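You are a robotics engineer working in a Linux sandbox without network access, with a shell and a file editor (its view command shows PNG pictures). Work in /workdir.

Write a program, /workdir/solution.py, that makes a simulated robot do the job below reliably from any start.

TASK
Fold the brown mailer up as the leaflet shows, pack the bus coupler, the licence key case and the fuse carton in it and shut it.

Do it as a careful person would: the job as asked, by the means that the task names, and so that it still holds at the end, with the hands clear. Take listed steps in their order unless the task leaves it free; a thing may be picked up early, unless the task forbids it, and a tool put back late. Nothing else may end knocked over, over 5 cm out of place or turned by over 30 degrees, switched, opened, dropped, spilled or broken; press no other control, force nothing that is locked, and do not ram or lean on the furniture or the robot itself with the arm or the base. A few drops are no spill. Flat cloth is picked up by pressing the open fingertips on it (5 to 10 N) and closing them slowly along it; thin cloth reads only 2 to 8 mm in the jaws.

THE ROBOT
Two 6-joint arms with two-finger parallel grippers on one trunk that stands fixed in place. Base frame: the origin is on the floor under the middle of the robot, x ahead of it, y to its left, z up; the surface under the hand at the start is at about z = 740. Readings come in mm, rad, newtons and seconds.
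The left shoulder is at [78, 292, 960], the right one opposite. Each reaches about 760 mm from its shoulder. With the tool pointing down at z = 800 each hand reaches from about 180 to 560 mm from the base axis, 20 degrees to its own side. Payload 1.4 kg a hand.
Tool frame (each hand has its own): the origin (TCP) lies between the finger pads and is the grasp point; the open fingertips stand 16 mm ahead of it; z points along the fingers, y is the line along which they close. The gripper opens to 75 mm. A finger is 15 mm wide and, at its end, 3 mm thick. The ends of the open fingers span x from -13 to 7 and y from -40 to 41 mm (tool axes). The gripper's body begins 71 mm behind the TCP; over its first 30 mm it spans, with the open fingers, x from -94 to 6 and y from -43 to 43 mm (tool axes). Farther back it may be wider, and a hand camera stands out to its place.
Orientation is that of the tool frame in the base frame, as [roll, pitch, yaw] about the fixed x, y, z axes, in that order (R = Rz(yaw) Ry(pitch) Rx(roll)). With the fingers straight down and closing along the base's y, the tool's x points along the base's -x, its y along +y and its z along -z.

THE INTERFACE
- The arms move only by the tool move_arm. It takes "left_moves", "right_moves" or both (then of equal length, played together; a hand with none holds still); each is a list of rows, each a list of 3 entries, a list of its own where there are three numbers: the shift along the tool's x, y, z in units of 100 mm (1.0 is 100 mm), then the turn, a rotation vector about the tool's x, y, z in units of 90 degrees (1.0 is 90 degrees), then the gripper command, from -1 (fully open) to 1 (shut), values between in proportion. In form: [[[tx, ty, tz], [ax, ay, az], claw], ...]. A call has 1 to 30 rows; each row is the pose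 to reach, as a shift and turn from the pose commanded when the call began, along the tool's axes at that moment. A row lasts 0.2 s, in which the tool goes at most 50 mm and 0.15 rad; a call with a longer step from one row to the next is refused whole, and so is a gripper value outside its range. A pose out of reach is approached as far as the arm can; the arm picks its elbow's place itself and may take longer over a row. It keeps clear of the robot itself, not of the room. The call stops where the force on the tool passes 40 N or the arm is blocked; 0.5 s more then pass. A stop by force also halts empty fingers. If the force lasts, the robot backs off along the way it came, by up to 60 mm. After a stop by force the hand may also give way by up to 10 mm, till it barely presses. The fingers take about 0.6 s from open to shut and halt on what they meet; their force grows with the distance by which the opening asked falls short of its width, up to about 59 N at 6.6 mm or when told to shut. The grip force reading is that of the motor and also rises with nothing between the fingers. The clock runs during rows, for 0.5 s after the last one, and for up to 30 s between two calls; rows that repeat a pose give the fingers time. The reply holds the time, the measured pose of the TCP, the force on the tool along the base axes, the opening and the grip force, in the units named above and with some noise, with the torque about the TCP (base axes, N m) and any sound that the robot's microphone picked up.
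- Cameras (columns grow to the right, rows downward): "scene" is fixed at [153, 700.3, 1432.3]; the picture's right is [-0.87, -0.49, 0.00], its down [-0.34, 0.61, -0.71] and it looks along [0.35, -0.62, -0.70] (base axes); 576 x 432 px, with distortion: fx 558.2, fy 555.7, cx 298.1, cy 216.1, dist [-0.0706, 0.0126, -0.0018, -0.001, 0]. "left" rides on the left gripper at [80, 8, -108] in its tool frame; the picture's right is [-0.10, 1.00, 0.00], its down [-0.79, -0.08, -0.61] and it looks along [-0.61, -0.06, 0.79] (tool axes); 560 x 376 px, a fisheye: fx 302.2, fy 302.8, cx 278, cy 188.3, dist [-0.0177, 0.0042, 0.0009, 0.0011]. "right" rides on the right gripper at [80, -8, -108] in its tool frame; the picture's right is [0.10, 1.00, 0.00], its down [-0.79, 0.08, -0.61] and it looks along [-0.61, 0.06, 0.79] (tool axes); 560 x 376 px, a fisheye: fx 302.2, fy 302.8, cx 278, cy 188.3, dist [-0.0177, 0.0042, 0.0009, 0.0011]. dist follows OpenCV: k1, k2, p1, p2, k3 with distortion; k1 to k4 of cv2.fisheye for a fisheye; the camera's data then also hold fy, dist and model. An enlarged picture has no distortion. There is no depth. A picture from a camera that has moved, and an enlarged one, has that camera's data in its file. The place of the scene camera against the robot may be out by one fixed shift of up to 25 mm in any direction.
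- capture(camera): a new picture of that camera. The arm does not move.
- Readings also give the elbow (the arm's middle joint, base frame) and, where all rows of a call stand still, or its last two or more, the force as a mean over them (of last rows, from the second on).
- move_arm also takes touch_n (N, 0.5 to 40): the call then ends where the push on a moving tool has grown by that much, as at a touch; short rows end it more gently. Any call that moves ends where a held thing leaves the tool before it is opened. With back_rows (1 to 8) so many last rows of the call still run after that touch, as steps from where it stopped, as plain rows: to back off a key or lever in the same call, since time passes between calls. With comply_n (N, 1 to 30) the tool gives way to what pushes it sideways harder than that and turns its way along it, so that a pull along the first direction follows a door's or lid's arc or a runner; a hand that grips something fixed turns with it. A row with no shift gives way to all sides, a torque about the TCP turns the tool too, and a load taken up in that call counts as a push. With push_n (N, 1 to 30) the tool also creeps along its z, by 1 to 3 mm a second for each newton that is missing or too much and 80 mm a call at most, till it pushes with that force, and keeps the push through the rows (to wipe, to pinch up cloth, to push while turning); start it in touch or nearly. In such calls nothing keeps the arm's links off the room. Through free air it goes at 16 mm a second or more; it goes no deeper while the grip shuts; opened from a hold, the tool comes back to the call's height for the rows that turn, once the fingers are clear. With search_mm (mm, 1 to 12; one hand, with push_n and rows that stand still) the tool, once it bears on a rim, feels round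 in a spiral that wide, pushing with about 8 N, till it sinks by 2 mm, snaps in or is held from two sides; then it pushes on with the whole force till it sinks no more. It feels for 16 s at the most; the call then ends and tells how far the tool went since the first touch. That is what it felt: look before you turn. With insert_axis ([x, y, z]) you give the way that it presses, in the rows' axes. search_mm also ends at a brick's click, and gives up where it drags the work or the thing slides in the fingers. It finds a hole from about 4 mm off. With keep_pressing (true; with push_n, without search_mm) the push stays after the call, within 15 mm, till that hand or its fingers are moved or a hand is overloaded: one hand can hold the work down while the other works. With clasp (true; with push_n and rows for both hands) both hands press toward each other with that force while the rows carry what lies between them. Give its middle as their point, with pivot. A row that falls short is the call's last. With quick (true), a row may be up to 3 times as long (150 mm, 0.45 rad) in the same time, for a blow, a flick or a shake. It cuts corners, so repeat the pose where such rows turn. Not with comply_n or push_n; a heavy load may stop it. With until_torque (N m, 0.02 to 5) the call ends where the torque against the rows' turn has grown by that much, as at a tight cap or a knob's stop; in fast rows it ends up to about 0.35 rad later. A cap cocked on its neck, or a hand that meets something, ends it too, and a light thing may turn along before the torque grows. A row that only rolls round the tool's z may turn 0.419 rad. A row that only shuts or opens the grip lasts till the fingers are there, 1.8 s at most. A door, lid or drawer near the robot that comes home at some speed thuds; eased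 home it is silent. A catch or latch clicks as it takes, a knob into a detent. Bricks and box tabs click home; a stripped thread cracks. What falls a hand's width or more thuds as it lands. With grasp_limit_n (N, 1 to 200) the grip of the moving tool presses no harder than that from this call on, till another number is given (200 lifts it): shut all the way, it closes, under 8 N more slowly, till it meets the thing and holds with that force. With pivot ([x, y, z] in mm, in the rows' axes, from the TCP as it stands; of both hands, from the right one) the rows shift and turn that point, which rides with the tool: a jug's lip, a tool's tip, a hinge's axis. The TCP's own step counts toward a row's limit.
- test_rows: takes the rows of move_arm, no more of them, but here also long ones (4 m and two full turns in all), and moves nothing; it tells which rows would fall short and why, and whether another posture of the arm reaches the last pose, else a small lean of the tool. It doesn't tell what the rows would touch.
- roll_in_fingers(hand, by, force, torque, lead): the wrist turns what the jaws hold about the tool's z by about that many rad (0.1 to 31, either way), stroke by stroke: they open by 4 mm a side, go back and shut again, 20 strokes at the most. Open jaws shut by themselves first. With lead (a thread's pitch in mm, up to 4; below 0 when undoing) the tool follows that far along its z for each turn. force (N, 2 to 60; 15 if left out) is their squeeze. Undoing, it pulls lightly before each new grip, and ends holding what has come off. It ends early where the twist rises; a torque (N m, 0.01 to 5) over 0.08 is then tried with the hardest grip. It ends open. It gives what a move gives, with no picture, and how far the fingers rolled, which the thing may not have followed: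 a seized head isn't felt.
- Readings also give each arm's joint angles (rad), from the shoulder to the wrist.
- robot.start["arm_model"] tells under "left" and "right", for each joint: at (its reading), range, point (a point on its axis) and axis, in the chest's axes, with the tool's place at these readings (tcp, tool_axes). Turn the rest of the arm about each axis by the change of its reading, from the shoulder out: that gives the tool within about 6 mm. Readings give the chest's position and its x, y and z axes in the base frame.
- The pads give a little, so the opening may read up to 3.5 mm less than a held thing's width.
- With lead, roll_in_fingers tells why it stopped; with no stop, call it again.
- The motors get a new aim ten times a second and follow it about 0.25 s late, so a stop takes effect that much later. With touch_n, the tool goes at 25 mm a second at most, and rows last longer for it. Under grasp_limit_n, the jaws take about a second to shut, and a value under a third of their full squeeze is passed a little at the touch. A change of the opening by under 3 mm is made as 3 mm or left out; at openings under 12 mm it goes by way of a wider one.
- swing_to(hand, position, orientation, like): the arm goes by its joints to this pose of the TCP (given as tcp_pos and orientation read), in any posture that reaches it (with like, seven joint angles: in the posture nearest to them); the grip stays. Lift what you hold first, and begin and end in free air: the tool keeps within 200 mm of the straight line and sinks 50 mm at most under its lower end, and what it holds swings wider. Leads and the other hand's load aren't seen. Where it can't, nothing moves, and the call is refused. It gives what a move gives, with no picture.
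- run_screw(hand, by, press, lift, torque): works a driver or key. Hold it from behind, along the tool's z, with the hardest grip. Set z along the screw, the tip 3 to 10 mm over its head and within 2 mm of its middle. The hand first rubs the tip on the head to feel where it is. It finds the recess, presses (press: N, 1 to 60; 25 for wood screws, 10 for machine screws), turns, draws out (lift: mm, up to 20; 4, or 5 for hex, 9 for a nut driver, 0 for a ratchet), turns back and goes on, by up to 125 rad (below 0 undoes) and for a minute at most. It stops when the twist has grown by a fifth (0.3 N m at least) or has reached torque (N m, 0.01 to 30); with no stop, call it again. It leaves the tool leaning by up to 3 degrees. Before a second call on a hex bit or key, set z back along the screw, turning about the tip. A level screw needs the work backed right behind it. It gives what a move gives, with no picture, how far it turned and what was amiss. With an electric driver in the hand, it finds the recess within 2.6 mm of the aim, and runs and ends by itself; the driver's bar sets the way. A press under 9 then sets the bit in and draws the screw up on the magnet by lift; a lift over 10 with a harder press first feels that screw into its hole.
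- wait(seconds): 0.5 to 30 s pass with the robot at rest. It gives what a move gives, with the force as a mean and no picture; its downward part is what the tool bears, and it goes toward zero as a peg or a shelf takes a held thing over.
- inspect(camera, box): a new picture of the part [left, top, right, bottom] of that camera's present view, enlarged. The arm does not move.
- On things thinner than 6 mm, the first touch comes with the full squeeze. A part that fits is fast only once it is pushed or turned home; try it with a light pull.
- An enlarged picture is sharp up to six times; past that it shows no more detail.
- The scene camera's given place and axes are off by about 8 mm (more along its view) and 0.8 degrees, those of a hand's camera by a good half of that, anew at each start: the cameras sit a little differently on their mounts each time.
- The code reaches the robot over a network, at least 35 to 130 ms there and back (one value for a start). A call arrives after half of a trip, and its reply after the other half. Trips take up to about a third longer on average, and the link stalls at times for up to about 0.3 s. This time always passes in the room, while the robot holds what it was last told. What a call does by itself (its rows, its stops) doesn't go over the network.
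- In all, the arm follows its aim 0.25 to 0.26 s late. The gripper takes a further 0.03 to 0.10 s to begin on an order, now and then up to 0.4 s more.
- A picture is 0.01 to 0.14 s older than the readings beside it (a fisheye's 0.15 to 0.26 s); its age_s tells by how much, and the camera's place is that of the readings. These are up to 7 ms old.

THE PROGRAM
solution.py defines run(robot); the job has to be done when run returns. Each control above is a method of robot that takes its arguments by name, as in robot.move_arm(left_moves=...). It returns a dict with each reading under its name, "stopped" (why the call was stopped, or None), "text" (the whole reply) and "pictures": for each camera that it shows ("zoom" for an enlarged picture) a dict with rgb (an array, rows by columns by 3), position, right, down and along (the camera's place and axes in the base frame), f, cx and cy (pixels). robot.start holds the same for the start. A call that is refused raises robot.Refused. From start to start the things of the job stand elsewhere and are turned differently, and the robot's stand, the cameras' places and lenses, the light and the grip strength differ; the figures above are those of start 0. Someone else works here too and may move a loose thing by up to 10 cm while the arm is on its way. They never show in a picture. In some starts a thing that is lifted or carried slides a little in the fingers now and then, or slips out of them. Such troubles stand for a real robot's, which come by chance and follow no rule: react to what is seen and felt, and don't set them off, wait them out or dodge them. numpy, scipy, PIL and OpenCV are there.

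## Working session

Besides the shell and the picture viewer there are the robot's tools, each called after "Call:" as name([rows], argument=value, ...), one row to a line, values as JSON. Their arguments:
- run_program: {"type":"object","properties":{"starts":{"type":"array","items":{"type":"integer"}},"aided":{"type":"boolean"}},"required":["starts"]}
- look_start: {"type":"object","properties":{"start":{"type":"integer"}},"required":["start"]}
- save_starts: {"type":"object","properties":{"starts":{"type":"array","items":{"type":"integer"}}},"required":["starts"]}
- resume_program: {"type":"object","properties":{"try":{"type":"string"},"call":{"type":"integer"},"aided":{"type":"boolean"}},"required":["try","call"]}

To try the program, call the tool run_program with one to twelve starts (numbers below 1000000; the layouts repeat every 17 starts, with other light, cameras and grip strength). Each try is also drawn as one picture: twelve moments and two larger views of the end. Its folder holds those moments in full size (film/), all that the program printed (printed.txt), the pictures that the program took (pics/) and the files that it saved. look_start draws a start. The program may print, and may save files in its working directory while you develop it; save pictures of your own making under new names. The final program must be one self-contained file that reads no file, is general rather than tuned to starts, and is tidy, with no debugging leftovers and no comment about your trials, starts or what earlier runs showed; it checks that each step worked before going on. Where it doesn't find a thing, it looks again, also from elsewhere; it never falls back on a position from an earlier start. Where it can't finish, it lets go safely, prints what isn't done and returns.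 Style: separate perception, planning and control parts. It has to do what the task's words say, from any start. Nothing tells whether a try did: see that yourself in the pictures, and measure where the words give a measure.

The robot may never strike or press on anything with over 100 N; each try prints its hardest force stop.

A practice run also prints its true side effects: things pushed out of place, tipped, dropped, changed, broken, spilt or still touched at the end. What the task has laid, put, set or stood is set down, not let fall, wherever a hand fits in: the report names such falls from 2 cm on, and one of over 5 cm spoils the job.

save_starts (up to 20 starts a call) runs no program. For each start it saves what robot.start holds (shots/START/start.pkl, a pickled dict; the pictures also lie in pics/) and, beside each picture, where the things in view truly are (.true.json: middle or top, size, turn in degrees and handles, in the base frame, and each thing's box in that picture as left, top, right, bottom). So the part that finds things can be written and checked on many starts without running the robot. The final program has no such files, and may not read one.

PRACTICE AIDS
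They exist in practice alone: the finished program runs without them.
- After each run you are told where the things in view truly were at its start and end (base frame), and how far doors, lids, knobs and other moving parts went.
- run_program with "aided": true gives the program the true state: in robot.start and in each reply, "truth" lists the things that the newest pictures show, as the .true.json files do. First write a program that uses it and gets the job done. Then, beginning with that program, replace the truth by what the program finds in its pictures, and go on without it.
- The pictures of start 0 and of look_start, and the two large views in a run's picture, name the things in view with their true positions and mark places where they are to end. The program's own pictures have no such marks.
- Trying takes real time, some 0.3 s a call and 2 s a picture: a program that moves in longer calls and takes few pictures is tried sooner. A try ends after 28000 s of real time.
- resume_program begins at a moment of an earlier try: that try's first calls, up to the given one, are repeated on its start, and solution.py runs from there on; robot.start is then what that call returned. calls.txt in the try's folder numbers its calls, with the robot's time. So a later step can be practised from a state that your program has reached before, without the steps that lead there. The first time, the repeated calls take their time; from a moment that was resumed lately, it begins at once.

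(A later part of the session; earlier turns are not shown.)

```bash
cd /workdir; ls; ls runs/099_start149; cat runs/099_start149/printed.txt; wc -l src/*
```

```text
bak
dev
pics
runs
shots
solution.py
src
start0
tmp
calls.txt
film
film.png
pics
printed.txt
solution.py
Gave up: the left wing would not fold. Not done: folding the wings and the tuck flap; shutting the lid.
  114 src/a_base.py
  119 src/b_arm.py
  175 src/c_mailer.py
  379 src/d_vision.py
  352 src/e_plan.py
  136 src/f_control.py
  743 src/g_job.py
   23 src/h_main.py
 2041 total
```

```bash
cd /workdir; cat src/g_job.py
```

```text
# ======================================================================================
# The job
# ======================================================================================

class Job:
    def __init__(self, robot):
        self.arms = Arms(robot)
        self.box = self.room = self.route = self.holder = self.load = None
        self.angles, self.lid_height = dict.fromkeys(PANELS, 0.0), np.inf
        self.things = {}
        self.groups, self.frames, self.touches = [], [], []

    @contextmanager
    def guarded(self, work):
        """Where a move is stopped, the hands let go and the job goes on after the block."""
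        try:
            yield
        except Stopped as stop:
            print(f"Letting go while {work}: {stop}")
            self.let_go()

    # ---- looking ---------------------------------------------------------------------

    def go_home(self, *hands):
        self.arms.swing(**{hand: home_pose(hand) for hand in hands or HANDS})

    def look_from(self, hand, pose):
        self.arms.swing(rest=2, **{hand: pose})
        return self.arms.look(hand)

    def find_blank(self):
        self.go_home()
        self.arms.swing(rest=2, **{hand: survey_poses(hand)[0] for hand in HANDS})
        views = [self.arms.look(hand) for hand in HANDS]
        guess = search_blank(views)
        for view in views:
            sighting = sight_blank(view, guess)
            if sighting:
                self.box = blank_frame(view, sighting)
        if self.box is None:
            raise Failure("the flat mailer was not found")
        self.go_home()

    def learn_arms(self):
        for _ in range(3):
            with self.guarded("measuring the blank"):
                if self.measure_arms():
                    return
            self.arms.adopt({hand: ArmModel(hand) for hand in HANDS})
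        raise Failure("the blank could not be measured")

    def measure_arms(self):
        """Views of the blank and a touch on it tell how the arms truly lie; tells whether the blank lay still."""
        self.find_blank()
        self.groups, self.frames, self.touches, sightings = [], [], [], []
        for hand in HANDS:
            sightings += [sight_blank(self.look_from(hand, pose), self.box)
                          for pose in calibration_poses(hand, self.box) if self.arms.models[hand].reaches(pose)]
            self.go_home(hand)
        if any(sum(seen.hand == hand for seen in sightings if seen) < 4 for hand in HANDS):
            return False
        self.note_sightings(sightings, self.box)
        self.feel_blank()
        self.look_at_blank(self.box)
        before, after = self.frames
        return before.near(after, 8, 3) and all_agree(self.groups[0], self.arms.models, before)

    def note_sightings(self, group, frame):
        self.groups.append([sighting for sighting in group if sighting])
        models, self.frames = calibrate(self.groups, [*self.frames, frame], self.touches)
        self.arms.adopt(models)
        self.box = self.frames[-1]

    def feel_blank(self):
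        """Both hands come down on the blank, which tells the true height of the fingertips."""
        grip = Frame(self.box.x, self.box.y, np.clip(wrap(self.box.yaw, 90), -30, 30))
        self.arms.swing(**drag_poses(grip, 90))
        self.arms.move(**drag_poses(grip, 20))
        for height in (2, -3, -8, -13):
            self.arms.move(step=8, **{hand: pressing(pose, 4) for hand, pose in drag_poses(grip, height).items()})
            if all(self.arms.push(hand)[2] < -3.5 for hand in HANDS):
                break
        self.touches = [(hand, self.arms.read_tip(hand), TABLE_Z + CARD) for hand in HANDS]
        self.lift_off(*HANDS)
        self.go_home()

    def look_at_blank(self, guess):
        group = []
        for hand in HANDS:
            view = self.look_from(hand, overview_pose(hand, guess))
            group.append(sight_blank(view, guess) or sight_blank(view, search_blank([view])))
            self.go_home(hand)
            if group[-1]:
                guess = blank_frame(view, group[-1])
        self.note_sightings(group, guess)

    def survey(self, *hands):
        views = []
        for poses in zip(*map(survey_poses, hands)):
            self.arms.swing(rest=2, **dict(zip(hands, poses)))
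            views += [self.arms.look(hand) for hand in hands]
        self.go_home(*hands)
        return views

    def find_things(self, *names):
        views = self.survey(*HANDS)
        for name in names:
            self.things[name] = find_thing(name, views, TableMap(3.0))
            if self.things[name] is None:
                raise Failure(f"the {name} was not found")
        return views

    def look_round(self):
        self.room = Room(self.find_things(*THINGS), self.box, self.things)
        self.route = plan_route(self.room, self.box)

    def approach(self, name, hand, hover):
        """Brings a hand over a thing and looks again; tells whether the thing lies about where it was expected."""
        expected = self.things[name]
        place = find_thing(name, [self.look_from(hand, hover)], TableMap.around(expected))
        if place is None:
            self.go_home(hand)
            self.find_things(name)
            return False
        self.things[name] = place
        return np.linalg.norm(place.origin - expected.origin) < 25 and abs(wrap(place.yaw - expected.yaw, 180)) < 15

    def make_sure_of(self, name, hand):
        """A look from close by, whether a thing still lies where it was seen."""
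        if bare_share(self.arms.look(hand), thing_top(name, self.things[name])) > 0.2:
            raise Stopped(f"the {name} no longer lies where it was seen")

    def observe(self, hand, creases=()):
        """Looks where the mailer stands and how far some creases, which were just worked on, are folded."""
        guesses = [{**self.angles, **{name: rest_of(name).usual for name in creases}}, self.angles]
        if "lid" in creases:
            guesses.append(SHUT)
        for _ in range(3):
            views = [self.look_from(hand, pose) for pose in mailer_poses(hand, self.box)]
            self.go_home(hand)
            box, angles, share = read_mailer(views, self.box, guesses, {"back", "front", "lid", *creases})
            if share > 0.68:
                self.box, self.angles = box, angles
                return views
            self.box = search_mailer(views, self.box, guesses[0])
        raise Failure("the mailer was not seen where and as it should be")

    def is_folded(self, crease):
        return self.angles[crease] >= rest_of(crease).least

    # ---- making room -----------------------------------------------------------------

    def mailer_points(self):
        return np.vstack(placed_plates(self.box, self.angles))

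    def places_for(self, name, keep_clear):
        place = self.things[name]
        others = [thing_rim(*thing) for thing in self.things.items() if thing[0] != name]
        in_the_way = np.vstack([self.mailer_points(), *others])
        return parking_places(self.room, nearer_hand(place), place, in_the_way, keep_clear)

    def tow(self, name, goal):
        hand = nearer_hand(self.things[name])
        if self.approach(name, hand, over_thing(hand, self.things[name])):
            with self.guarded(f"towing the {name}"):
                self.draw_thing(name, hand, goal)
            self.approach(name, hand, over_thing(hand, self.things[name]))
        self.go_home(hand)

    def draw_thing(self, name, hand, goal):
        """The fingertips press on a thing and draw it over the table."""
        arms, start, up = self.arms, self.things[name], THING_HEIGHT - 5
        pull = (goal.origin - start.origin) / max(np.linalg.norm(goal.origin - start.origin), 1)
        arms.move(rest=3, **{hand: tow_pose(hand, start, 45)})
        self.make_sure_of(name, hand)
        arms.move(step=8, **{hand: [tow_pose(hand, start, THING_HEIGHT), tow_pose(hand, start, up, 3.5)]})
        if arms.tip(hand).p[2] < TABLE_Z + up - 0.5:
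            raise Stopped("the fingertips came down beside it")
        arms.move(step=10, **{hand: [tow_pose(hand, place, up, 3.5, pull) for place in way(start, goal, count=5)]})
        self.things[name] = goal
        self.lift_off(hand)

    def clear_way(self):
        swept = swept_points(self.box, self.route).reshape(-1, 3)
        for name in THINGS:
            for margin in (25, 18, 12, 6):
                if distances(thing_rim(name, self.things[name]), swept).min() > margin:
                    break
                self.tow(name, self.places_for(name, swept)[0])

    # ---- sliding the blank -----------------------------------------------------------

    def slide_blank(self, goal):
        for _ in range(8):
            if self.box.near(goal, 20, 7):
                return
            turn, shift = wrap(goal.yaw - self.box.yaw), (goal.origin - self.box.origin)[:2]
            share = 1 / np.ceil(max(abs(turn) / 56, np.linalg.norm(shift) / 130))
            with self.guarded("sliding the blank"):
                self.drag(share * turn, share * shift)
            self.look_at_blank(self.box)
            if not self.groups[-1]:
                self.observe("right")
        raise Failure("the blank could not be turned")

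    def drag(self, turn, shift):
        arms, box = self.arms, self.box
        stroke = 1.38 * turn + 5 * np.sign(turn)
        start, end = Frame(box.x, box.y, -stroke / 2), Frame(box.x + shift[0], box.y + shift[1], stroke / 2)
        arms.swing(**drag_poses(start, 90))
        arms.move(step=15, **{hand: [raised(pose, 10), pressing(pose, 4)]
                              for hand, pose in drag_poses(start, CARD).items()})
        arms.move(step=9, **drag_stroke(start, end))
        self.box = Frame(end.x, end.y, box.yaw + turn)
        self.lift_off(*HANDS)
        self.go_home()

    # ---- holding and lifting ---------------------------------------------------------

    def press(self, hand, pose, down=12):
        self.arms.swing(**{hand: backed_off(raised(pose, 40), 130)})
        self.arms.move(**{hand: [backed_off(raised(pose, 12), 30), raised(pose, 12)]})
        self.arms.move(step=10, **{hand: [pose, pressing(pose, down)]})

    def lift_off(self, *hands):
        tips = {hand: self.arms.tip(hand) for hand in hands}
        self.arms.move(step=15, **{hand: [tip, raised(tip, 10)] for hand, tip in tips.items()})
        self.arms.move(**{hand: [backed_off(raised(tip, 10), 30), backed_off(raised(tip, 40), 100)]
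                          for hand, tip in tips.items()})

    def let_go(self):
        """Sets down what is carried and frees both hands, last the one that holds the mailer."""
        holder, load, self.holder, self.load = self.holder, self.load, None, None
        if load and self.arms.opening(load.hand) > 30:
            with suppress(Stopped):
                self.put_back(load)
        for hand in sorted(HANDS, key=lambda hand: hand == holder):
            self.free_hand(hand)

    def free_hand(self, hand):
        """A hand stops pushing, opens a little and draws back."""
        arms, tip = self.arms, self.arms.tip(hand)
        opened = tip._replace(gap=MAX_GAP if tip.p[2] > TABLE_Z + WALL + 15 else min(tip.gap + 20, MAX_GAP))
        if arms.aims[hand].force.any():
            with suppress(Stopped):
                arms.move(step=10, **{hand: tip._replace(gap=arms.aims[hand].gap)})
        with suppress(Stopped):
            arms.move(step=10, rest=3, squeeze=200, **{hand: opened})
        with suppress(Stopped):
            arms.move(step=20, **{hand: [backed_off(opened, 45), raised(backed_off(opened, 70), 60)]})
        with suppress(Stopped):
            self.go_home(hand)

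    def catch_edge(self, flap):
        """Presses one corner of the fingertips against the edge of a flat flap.

        Returns a function that gives the pose which holds that edge at an angle.
        """
        arms, hand = self.arms, flap.hand

        def beside(out, up, inward=0.0, upward=0.0):
            return flap.cornered(flap.at(flap.length + out, up, 3, inward, upward), *LIFTING_CORNER)

        arms.swing(**{hand: flap.at(flap.length + 14, 100, 5)})
        arms.move(**{hand: beside(12, 12)})
        arms.move(step=8, **{hand: beside(12, -1, upward=-5)})
        table = flap.locate(arms.tip(hand))[1]
        arms.move(step=6, **{hand: [beside(12, table), beside(2, table, flap.preload),
                                    beside(2, table, flap.preload, -6)]})
        edge = flap.locate(arms.tip(hand))[0]

        def holding(angle, load, axes=LIFTING_CORNER):
            return raised(flap.cornered(flap.around(edge, angle, 0, 1.5, load, flap.preload), *axes), table)

        return holding

    def scoop(self, flap, height, load):
        """Drags the edge of a long flap up by friction and rolls the fingertips under it.

        The far corner of the fingertips lifts; tilting then brings their near corner below the card.
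        """
        holding = self.catch_edge(flap)
        lift = [(0, 3, 10, -10), (0.07, 3, 10, -10), (0.2, 3, 10, -10), (0.33, 3, 10, -10), (0.5, 3, -26, -10),
                (0.65, 28, -26, -5), (0.85, 52, -24, 0), (1, 70, -22, 0)]
        path = [holding(np.degrees(np.arcsin(share * height / flap.length)), load, axes) for share, *axes in lift]
        self.arms.move(step=12, turn=6, **{flap.hand: path})

    def crease(self, flap, leans, start, top=170, radius=52):
        """With the fingertips behind a flap, folds it over, waits for it to set and lets it back gently."""
        def on_flap(angle, share=1.0):
            return flap.around(radius, angle, np.interp(angle, *leans), 4,
                               share * crease_moment(flap.width, angle) / radius)

        self.arms.move(step=12, **{flap.hand: [on_flap(a) for a in range(start, top + 1, 5)]})
        self.arms.wait(8)
        self.arms.move(step=10, **{flap.hand: [on_flap(a, np.interp(a, (0.47 * top, 0.85 * top), (0, 1)))
                                               for a in np.linspace(top, 0.38 * top, top // 12)]})

    # ---- the leaflet's steps ---------------------------------------------------------

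    def raise_back(self, attempt):
        if self.angles["back"] < 10:
            self.slide_blank(self.route.sideways)
        arms, work = self.arms, self.box.turned(-90)
        along, preload = SCOOPS[attempt % len(SCOOPS)]
        chain = Flap("left", work, BASE_X, TUCK_END - BASE_X, 2 * EAR_Y, max(along, 365 - work.x), preload)
        self.press("right", work.pose(0, -28, CARD, tool_axes(0, -50)), 16)
        self.scoop(chain, 60, 0.3)
        arms.move(step=10, left=[chain.around(radius, a, lean, 4, crease_moment(chain.width, a) / radius)
                                 for radius, a, lean in LID_LIFT])
        self.crease(chain, ((55, 100), (70, 45)), 55)
        arms.move(left=[chain.at(70, 45, 60), chain.at(200, 110, 30)])
        self.go_home("left")
        self.lift_off("right")
        self.go_home("right")
< truncated lines 317-443 >
...r top in (92, 94, 96) if self.is_folded(f"{OTHER[hand]} outer") else (98, 102, 108):
            if self.angles["back"] > 81:
                return
            path = [behind_back(hand, self.box, a) for a in (52, 75, 86, top, 88, 82, 72, 52)]
            behind, aside = shifted(path[0], 42 * self.box.R[:, 0]), 85 * SIDE[hand] * self.box.R[:, 1]
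            self.arms.swing(**{hand: raised(shifted(behind, aside), 30)})
            self.arms.move(**{hand: [shifted(behind, aside), behind]})
            self.arms.move(step=8, **{hand: path})
            self.arms.move(**{hand: [shifted(path[0], aside), raised(shifted(path[0], aside), 120)]})
            self.observe(hand, ["back"])

    def reach_under_side(self, hand, *beyond):
        """The other hand, which holds the front wall, tilts the mailer so that the fingertips get under the flap."""
        arms, holder = self.arms, OTHER[hand]
        flap = Flap(hand, self.box, BASE_Y, FLAP_END - BASE_Y, 2 * BASE_X, along=-25)
        hold = arms.aims[holder]
        level = hold._replace(force=np.zeros(3))
        arms.swing(**{hand: flap.at(flap.length + 40, 80, 55)})
        arms.move(step=8, turn=2, **{holder: [level, tilted(level, self.box, hand, 12)]})
        arms.move(**{hand: flap.at(flap.length + 20, 28, 55)})
        arms.move(step=15, **{hand: [flap.at(*place) for place in ((flap.length - 24, 28, 55), *beyond)]})
        arms.move(step=8, turn=2, **{holder: [level, hold]})
        return flap

    def raise_side(self, hand):
        arms, flap = self.arms, self.reach_under_side(hand)
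        arms.move(step=10, **{hand: [flap.around(*point, 4, 0.9) for point in SIDE_LIFT]})
        if np.linalg.norm(arms.tip(hand).p - arms.aims[hand].p) > 14:
            raise Stopped("the side flap has caught on something")
        if bare_share(arms.look(hand), flat_side(hand, self.box)) < 0.5:
            raise Stopped("the side flap still lies on the table")

    def crease_side(self, hand):
        """Lifting a bent flap by its end would only bend it further, so the fingertips push the outer wall itself."""
        flap = self.reach_under_side(hand, (56, 24, 62))
        path = [flap.around(56, angle, 62, 4, angle / 25) for angle in (26, 45, 60, 75, 90)]
        self.arms.move(step=8, **{hand: path})
        self.arms.wait(6)
        self.arms.move(step=8, **{hand: path[-2::-1]})
        self.arms.move(**{hand: [flap.at(flap.length - 24, 28, 55), flap.at(flap.length + 40, 60, 55)]})

    def lock_side(self, hand):
        """While the jaws keep the tab over its slot, the palm presses the wall down till it clicks."""
        arms, box, hold = self.arms, self.box, self.arms.aims[OTHER[hand]]
        for down in (14, 17, 20, 22):
            self.pinch_side(hand)
            try:
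                arms.insist(hand, [wall_pinch(hand, box, 20, 0, 2), wall_pinch(hand, box, 14, 0, down)], step=5, rest=2)
                arms.insist(hand, wall_pinch(hand, box, 14, 13, down), rest=3)
            except Stopped:
                arms.move(step=10, **{OTHER[hand]: hold})
            arms.insist(hand, wall_pinch(hand, box, 28, 13), step=10)
            if "click" in arms.heard:
                break
        arms.move(rest=2, squeeze=200, **{hand: wall_pinch(hand, box, 28, 30)})
        arms.move(**{hand: backed_off(wall_pinch(hand, box, 40, 30), 110)})

    def pinch_side(self, hand):
        """A firm pinch brings the tab over its slot; then the jaws ease, if need be by taking a new grip."""
        arms, pinch = self.arms, wall_pinch(hand, self.box, 30, 0)
        arms.insist(hand, pinch, squeeze=200, rest=4)
        if arms.opening(hand) < 1.7 * CARD:
            raise Stopped("the side wall is not in the jaws")
        arms.insist(hand, pinch, squeeze=4, rest=2)
        if arms.grip_force(hand) > 15:
            arms.insist(hand, pinch._replace(gap=13.0), rest=2)
            arms.insist(hand, pinch, squeeze=7, rest=3)

    def bring_in_reach(self, name):
        """Tows a thing that can't be gripped where it lies to where it can. Returns the grip."""
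        for _ in range(4):
            model = self.arms.models[nearer_hand(self.things[name])]
            in_the_way = np.vstack([self.mailer_points(), self.room.standing])
            grip = choose_grip(model, self.things[name], in_the_way)
            if grip:
                return grip
            places = self.places_for(name, self.mailer_points())
            self.tow(name, next((place for place in places if all(
                choose_grip(model, place.turned(turn), in_the_way) for turn in (0, -15, 15))), places[0]))
        raise Failure(f"the {name} could not be brought within reach")

    def pick(self, name):
        for _ in range(4):
            hand, place, lean = self.bring_in_reach(name)
            if self.approach(name, hand, before_grip(place, lean)):
                seen = self.things[name]
                self.take(name, Grip(hand, Frame(seen.x, seen.y, place.yaw + wrap(seen.yaw - place.yaw, 180)), lean))
                return
            self.go_home(hand)
        raise Failure(f"the {name} could not be picked up")

    def take(self, name, grip):
        arms, width, (hand, place, lean) = self.arms, THINGS[name].width, grip
        gap = min(width + 26, MAX_GAP)
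        arms.move(rest=3, **{hand: item_grip(place, lean, 55, gap)})
        self.make_sure_of(name, hand)
        arms.follow(hand, [item_grip(place, lean, up, gap) for up in (36, 22, 4)], 12)
        self.make_sure_of(name, hand)
        arms.move(squeeze=25, rest=6, **{hand: arms.aims[hand]._replace(gap=0.0)})
        if abs(arms.opening(hand) - width) > 6:
            raise Stopped("the jaws did not close on its sides")
        self.load = grip
        arms.move(step=20, **{hand: item_grip(place, lean, CARRY_HEIGHT, 0)})

    def put_in(self, name, floor):
        """A thing hangs a little toward the side that the hand leans to, so the jaws go past the middle."""
        arms, gap, (hand, _, lean) = self.arms, THINGS[name].width + 7, self.load

        def at(*place):
            return over_box(hand, self.box, lean, *place)

        arms.swing(**{hand: at(-10, 250, CARRY_HEIGHT)})
        arms.move(**{hand: [at(-10, -8, CARRY_HEIGHT), at(9, -8, 90)]})
        arms.move(step=15, **{hand: at(9, -8, floor + 17)})
        arms.move(step=5, **{hand: at(9, -8, floor + 7, 0, 3)})
        if arms.tip(hand).p[2] > arms.aims[hand].p[2] + 12:
            raise Stopped(f"the {name} came down on something")
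        self.load = None
        arms.move(rest=4, squeeze=200, **{hand: at(9, -8, floor + 8, gap)})
        arms.move(step=20, **{hand: [at(9, -8, 50, gap), at(-10, 0, CARRY_HEIGHT, gap)]})
        arms.move(**{hand: at(-15, 250, 130, gap)})

    def put_back(self, load):
        arms, (hand, place, lean) = self.arms, load
        tip = arms.tip(hand)._replace(gap=0.0)
        arms.move(step=15, **{hand: raised(tip, TABLE_Z + CARRY_HEIGHT + 20 - tip.p[2])})
        arms.move(**{hand: over_box(hand, self.box, lean, -15, 250, CARRY_HEIGHT + 10)})
        arms.swing(**{hand: item_grip(place, lean, CARRY_HEIGHT, 0)})
        arms.move(step=10, **{hand: [item_grip(place, lean, 14, 0), item_grip(place, lean, 4, 0, 2)]})

    def pack(self, name):
        floor = CARD + THING_HEIGHT * (len(THINGS) - len(self.things))
        for _ in range(6):
            hand = nearer_hand(self.things[name])
            with self.guarded(f"packing the {name}"):
                self.centre_mailer(OTHER[hand])
                self.pick(name)
                self.put_in(name, floor)
            if lies_inside(name, self.observe(hand), self.box, floor):
                del self.things[name]
                return
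            self.find_things(name)
        raise Failure(f"the {name} could not be put in")

    def fold_lid_flaps(self, hand):
        """Folds the wing on a hand's side, and the tuck flap, while the other hand holds the lid."""
        self.centre_mailer(OTHER[hand])
        self.clamp_lid(OTHER[hand])
        if not self.is_folded(f"{hand} wing"):
            self.fold_wing(hand)
        if not self.is_folded("tuck"):
            self.fold_tuck(hand)
        self.go_home(hand)
        self.leave_lid(OTHER[hand])
        self.go_home()

    def fold_last_wing(self, hand):
        self.hold_front(OTHER[hand])
        self.fold_wing(hand)
        self.go_home(hand)
        self.leave_front()

    def clamp_lid(self, hand):
        arms = self.arms
        arms.swing(**{hand: raised(lid_clamp(hand, self.box, 175, 50), 20)})
        arms.move(**{hand: lid_clamp(hand, self.box, 64, 50)})
        arms.move(squeeze=200, rest=4, **{hand: lid_clamp(hand, self.box, 64, 0)})

    def leave_lid(self, hand):
        self.arms.move(rest=3, **{hand: lid_clamp(hand, self.box, 64, 40)})
        self.arms.move(**{hand: lid_clamp(hand, self.box, 170, 40)})

    def fold_wing(self, hand):
        arms, box = self.arms, self.box
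        start = shifted(behind_wing(hand, box, 0), 16 * box.R[:, 0])
        outside = shifted(start, 55 * SIDE[hand] * box.R[:, 1])
        arms.swing(**{hand: raised(outside, 30)})
        arms.move(**{hand: [outside, start]})
        arms.move(step=10, **{hand: [behind_wing(hand, box, a) for a in (*range(0, 151, 10), 158)]})
        arms.wait(6)
        arms.move(step=8, **{hand: [behind_wing(hand, box, a, ramp(a, 90, 150)) for a in range(150, 59, -10)]})
        arms.move(**{hand: backed_off(behind_wing(hand, box, 60, 0), 70)})

    def fold_tuck(self, hand):
        """The soft wrists need to be told the force: it grows till the flap gives, and the other hand answers it."""
        arms, box, holder = self.arms, self.box, OTHER[hand]
        hold = arms.aims[holder]

        def push_to(angle, push, **options):
            pose = behind_tuck(hand, box, angle, push)
            arms.move(**options, **{hand: pose, holder: hold._replace(force=-pose.force * (1, 1, 0))})

        start = shifted(behind_tuck(hand, box, 0), 16 * box.R[:, 0])
        arms.swing(**{hand: shifted(start, 80 * SIDE[hand] * box.R[:, 1])})
        arms.move(**{hand: start})
        angle, push = 0.0, 1.5
        for _ in range(25):
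            push_to(min(angle + 14, 120), push, step=10)
            before, angle = angle, tuck_angle(box, arms.tip(hand))
            if angle > 114:
                break
            push = np.clip(push + (min(before + 12, 118) - angle) / 10, 0.5, 7)
        arms.wait(6)
        for angle, share in ((100, 0.7), (80, 0.3), (60, 0), (40, 0)):
            push_to(angle, share * push, step=8)
        arms.move(**{hand: shifted(behind_tuck(hand, box, 40), 110 * SIDE[hand] * box.R[:, 1])})

    def shut_lid(self, hand):
        """One hand pinches the tuck flap in and draws the lid down; the other takes it over and presses it home."""
        if self.angles["lid"] < 62:
            self.draw_lid(hand)
            self.touch_lid(OTHER[hand], 66)
            self.leave_corner(hand)
        else:
            self.touch_lid(OTHER[hand], self.angles["lid"])
        self.press_lid(OTHER[hand])

    def draw_lid(self, hand):
        path = closing_path(hand, self.box, max(self.angles["lid"], 0))
        self.arms.swing(**{hand: shifted(raised(path[0], 30), 60 * SIDE[hand] * self.box.R[:, 1])})
        self.arms.move(**{hand: raised(path[0], 15)})
        self.arms.follow(hand, path[1:], 15)

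    def touch_lid(self, hand, lid):
        self.arms.swing(**{hand: backed_off(on_lid(hand, self.box, lid, 20), 80)})
        self.arms.move(**{hand: on_lid(hand, self.box, lid, 15)})
        self.arms.move(step=5, **{hand: on_lid(hand, self.box, lid + 2, 0, 2.5)})

    def leave_corner(self, hand):
        released, aside = self.arms.tip(hand)._replace(gap=MAX_GAP), 60 * SIDE[hand] * self.box.R[:, 1]
        self.arms.move(step=3, **{hand: released})
        self.arms.move(**{hand: [backed_off(released, 25), shifted(backed_off(released, 70), aside)]})

    def press_lid(self, hand):
        arms, box = self.arms, self.box
        arms.move(step=5, **{hand: [on_lid(hand, box, a, 0, down) for a, down in ((78, 3), (88, 3), (92, 4), (94, 8))]})
        self.square_front(OTHER[hand])
        self.lid_height = arms.tip(hand).p[2] - TABLE_Z
        arms.move(step=3, **{hand: [on_lid(hand, box, 90), on_lid(hand, box, 90, 12)]})
        arms.move(**{hand: backed_off(on_lid(hand, box, 90, 40), 80)})
        self.go_home()

    def square_front(self, hand):
        """The tuck flap pushes the front wall outward as it goes in; the fingertips push it back."""
        before = front_grip(hand, self.box, 24, 30, 56, 0)
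        against = front_grip(hand, self.box, 6, 30, 56, 0)._replace(force=3 * self.box.R[:, 0])
        self.arms.swing(**{hand: front_grip(hand, self.box, 30, 130, 130, 0)})
        self.arms.move(**{hand: [raised(before, 40), before]})
        self.arms.move(step=6, rest=8, **{hand: against})
        self.arms.move(step=6, **{hand: before})
        self.arms.move(**{hand: [raised(before, 40), front_grip(hand, self.box, 30, 130, 130, 0)]})

    # ---- the whole -------------------------------------------------------------------

    def achieve(self, creases, eye, step, attempts=3, sound=""):
        """Does a step till the pictures of one hand show its creases folded, and till its sound was heard."""
        self.arms.heard = ""
        for attempt in range(attempts):
            with self.guarded(f"folding the {creases[0]}"):
                step(attempt)
            self.observe(eye, creases)
            unfolded = [name for name in creases if not self.is_folded(name)]
            if not unfolded and sound in self.arms.heard:
                return
        if unfolded:
            raise Failure(f"the {' and the '.join(unfolded)} would not fold")

    def make_room(self):
        self.learn_arms()
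        self.look_round()
        self.clear_way()
        self.slide_blank(self.route.via)

    def raise_ends(self):
        self.achieve(["back"], "right", self.raise_back, 8)
        self.achieve(["front"], "right", lambda _: self.raise_front())
        self.turn_ahead()

    def turn_in_ears(self):
        for hand in ("right", "left"):
            self.achieve(ears_of(hand), hand, lambda _: self.fold_ears(hand))

    def roll_sides(self):
        for hand in ("left", "right"):
            creases = [f"{hand} outer", f"{hand} top", f"{hand} inner"]
            self.achieve(creases, hand, lambda _: self.fold_side(hand), 5, "click")

    def pack_things(self):
        for name in THINGS:
            self.pack(name)

    def fold_flaps(self):
        self.achieve(["right wing", "tuck"], "right", lambda _: self.fold_lid_flaps("right"))
        self.achieve(["left wing"], "left", lambda _: self.fold_last_wing("left"))

    def shut(self):
        for _ in range(2):
            self.achieve(["lid", "tuck"], "right", lambda _: self.shut_lid("right"))
            if self.lid_height < WALL + 4:
                return
        raise Failure("the lid does not go all the way down")
```

View /workdir/runs/099_start149/film.png

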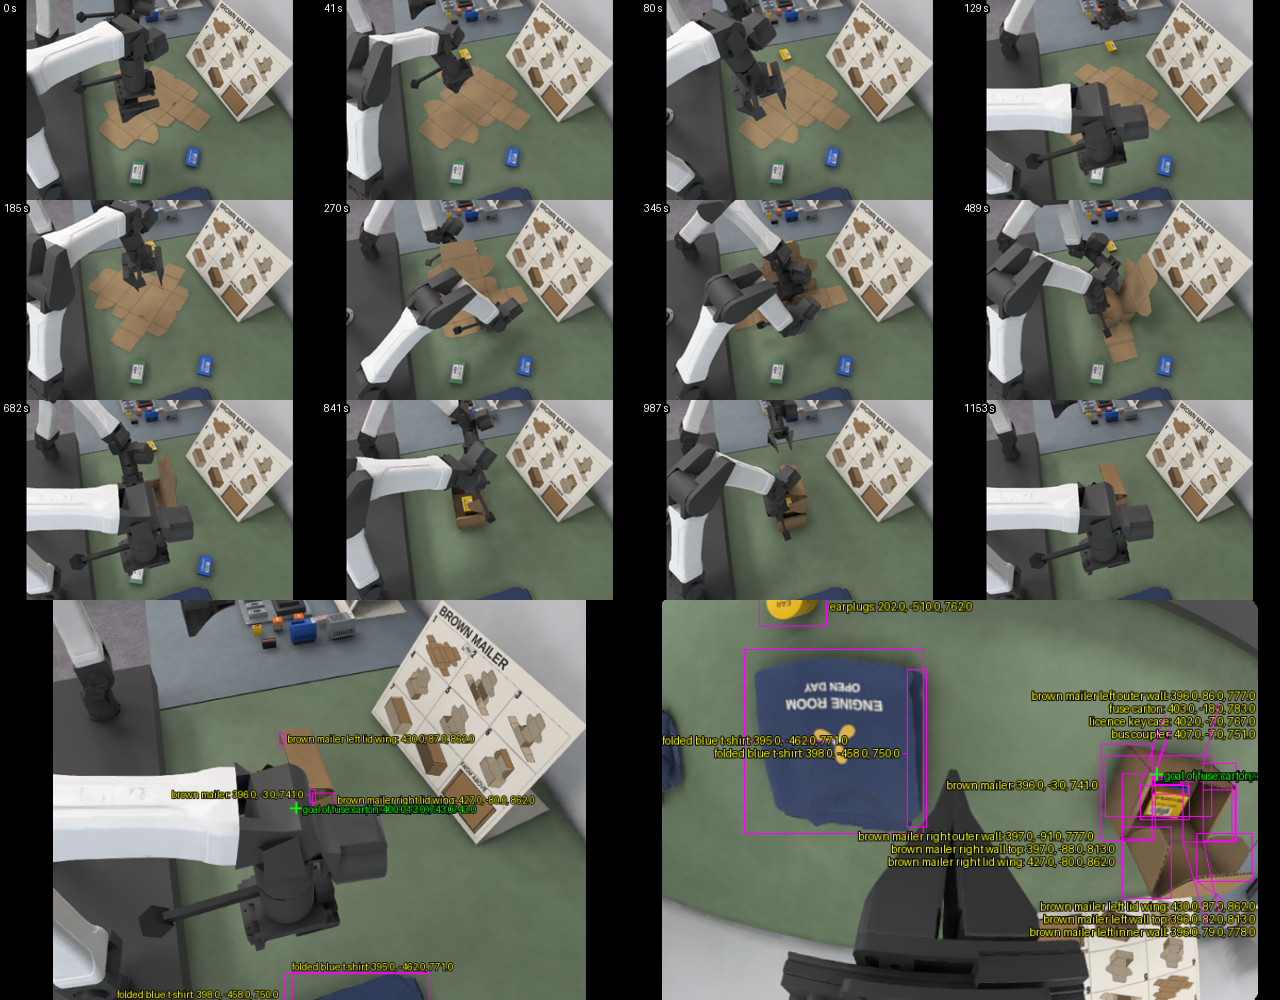

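```bash
cd /workdir; sed -n 315,445p src/g_job.py
```

```text
        self.lift_off("right")
        self.go_home("right")

    def raise_front(self):
        """The front wall is too short to be dragged up; tipping the blank by its lid lets the fingertips under it."""
        arms, work = self.arms, self.box.turned(-90)
        along = -20 if work.x > 372 else 22
        wall = Flap("right", work, BASE_X, WALL, 2 * EAR_Y, along)
        before_lid, hold = work.pose(-20, 10, 185, tool_axes(-25)), work.pose(along - 5, 24, CARD, tool_axes(-10))
        arms.swing(right=wall.at(WALL + 60, 80, 50))
        arms.move(left=[*round_lid(work), before_lid], right=wall.at(WALL + 18, 8, 62))
        arms.move(step=14, left=work.pose(-20, 150, 185, tool_axes(-25)))
        arms.move(step=15, right=wall.at(WALL - 24, 7, 62))
        arms.move(step=14, left=before_lid)
        arms.move(left=[work.pose(-45, 10, 100, tool_axes(-10)), raised(hold, 15)])
        arms.move(step=10, left=[hold, pressing(hold, 25)])
        arms.move(step=10, right=wall.around(52, 12, 62, 4))
        self.crease(wall, ((55, 90, 140), (62, 45, 55)), 20, 150, 54)
        arms.move(right=[wall.at(70, 60, 40), wall.at(130, 130, 20)])
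        self.go_home("right")
        arms.move(step=15, left=[arms.tip("left"), raised(hold, 12)])
        arms.move(left=[work.pose(-45, 10, 100, tool_axes(-10)), *reversed(round_lid(work))])
        self.go_home("left")

    def grip_front(self, hand, along):
        arms, box = self.arms, self.box
        arms.move(**{hand: [front_grip(hand, box, 14, along, 110, 60), front_grip(hand, box, 14, along, 46, 60)]})
        arms.move(step=4, rest=2, squeeze=200, **{hand: front_grip(hand, box, 2, along, 46, 0)})
        if arms.opening(hand) < 0.8:
            raise Stopped("the jaws missed the front wall")
        self.holder = hand

    def slide_mailer(self, along):
        """The hand that holds the front wall slides the mailer to its place and holds it down there."""
        hand, goal = self.holder, self.route.ahead
        self.arms.move(turn=4, **{hand: [front_grip(hand, frame, 2, along, 46, 0, 2) for frame in way(self.box, goal)]})
        self.arms.move(step=10, **{hand: front_grip(hand, goal, 2, along, 46, 0, 15)})
        self.box = goal
        self.observe(OTHER[hand])

    def hold_front(self, hand, along=40):
        if self.holder == hand and self.box.near(self.route.ahead, 20, 7):
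            return
        self.leave_front()
        self.arms.swing(**{hand: front_grip(hand, self.box, 20, along + 100, 160, 60)})
        self.grip_front(hand, along)
        if self.box.near(self.route.ahead, 16, 6):
            self.arms.move(step=10, **{hand: front_grip(hand, self.box, 2, along, 46, 0, 15)})
        else:
            self.slide_mailer(along)

    def leave_front(self):
        hand, self.holder = self.holder, None
        if hand:
            tip = self.arms.tip(hand)
            along, box = SIDE[hand] * self.box.to_local(tip.p)[1], self.box
            self.arms.move(step=10, **{hand: tip._replace(gap=0.0)})
            self.arms.move(step=3, rest=2, **{hand: shifted(tip, -8 * box.R[:, 0])._replace(gap=45.0)})
            self.arms.move(**{hand: [front_grip(hand, box, 10, along, 115, 45),
                                     front_grip(hand, box, 20, along + 100, 160, 45)]})
            self.go_home(hand)

    def centre_mailer(self, hand):
        """Leaves the mailer free and in its place."""
        if not self.box.near(self.route.ahead, 28, 10):
            self.hold_front(hand)
        self.leave_front()

    def turn_ahead(self):
        """The left hand reaches round the lid for the standing front wall and turns the mailer by it."""
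        for _ in range(3):
            if self.box.near(self.route.ahead, 120, 45):
                return
            with self.guarded("turning the mailer"):
                self.arms.move(left=round_lid(self.box.turned(-90)))
                self.grip_front("left", 0)
                self.slide_mailer(0)
            if self.holder is None:
                self.observe("right")
        raise Failure("the mailer could not be turned to face ahead")

    def fold_ears(self, hand):
        self.hold_front(OTHER[hand])
        for end, ear in zip((1, -1), ears_of(hand)):
            if not self.is_folded(ear):
                self.fold_ear(hand, end)
        self.go_home(hand)

    def fold_ear(self, hand, end):
        arms, ear = self.arms, Ear(hand, self.box, end, 75 if end > 0 else 88)
        start = shifted(ear.behind(0), (24 if end > 0 else -16) * self.box.R[:, 0])
        outside = shifted(start, 50 * SIDE[hand] * self.box.R[:, 1])
        arms.swing(**{hand: raised(outside, 70)})
        arms.move(**{hand: [outside, start]})
        arms.move(step=10, **{hand: [ear.behind(a) for a in range(0, 151, 10)]})
        arms.wait(6)
        arms.move(step=8, **{hand: [ear.behind(a, ramp(a, 85, 145)) for a in range(140, 59, -10)]})
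        arms.move(**{hand: backed_off(ear.behind(60, 0), 70)})

    def fold_side(self, hand):
        self.hold_front(OTHER[hand])
        self.straighten_back(hand)
        outer, top, inner = (self.angles[f"{hand} {part}"] for part in ("outer", "top", "inner"))
        if top + inner > 150 and self.is_folded(f"{hand} outer"):
            self.come_from_side(hand, wall_pinch(hand, self.box, 36, 50, out=78))
        else:
            if top + inner < (18 if outer < 28 else 45):
                self.raise_side(hand)
            else:
                if outer < 28:
                    self.crease_side(hand)
                path = [behind_side(hand, self.box, angle) for angle in np.linspace(max(outer - 8, 28), 90, 5)]
                self.come_from_side(hand, path[0])
                self.arms.move(step=8, **{hand: path[1:]})
            self.arms.insist(hand, roll_path(hand, self.box), step=7, turn=4.5)
        self.lock_side(hand)
        self.go_home(hand)

    def come_from_side(self, hand, pose):
        before = backed_off(pose, 80)
        self.arms.swing(**{hand: raised(shifted(before, 80 * SIDE[hand] * self.box.R[:, 1]), 40)})
        self.arms.move(step=20, **{hand: [before, pose]})

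    def straighten_back(self, hand):
        """The side wall's top only gets over the ears when the back wall is nearly upright.

        A crease sticks where it is left, within some degrees, so a nudge will do.
        """
        for top in (92, 94, 96) if self.is_folded(f"{OTHER[hand]} outer") else (98, 102, 108):
            if self.angles["back"] > 81:
                return
```

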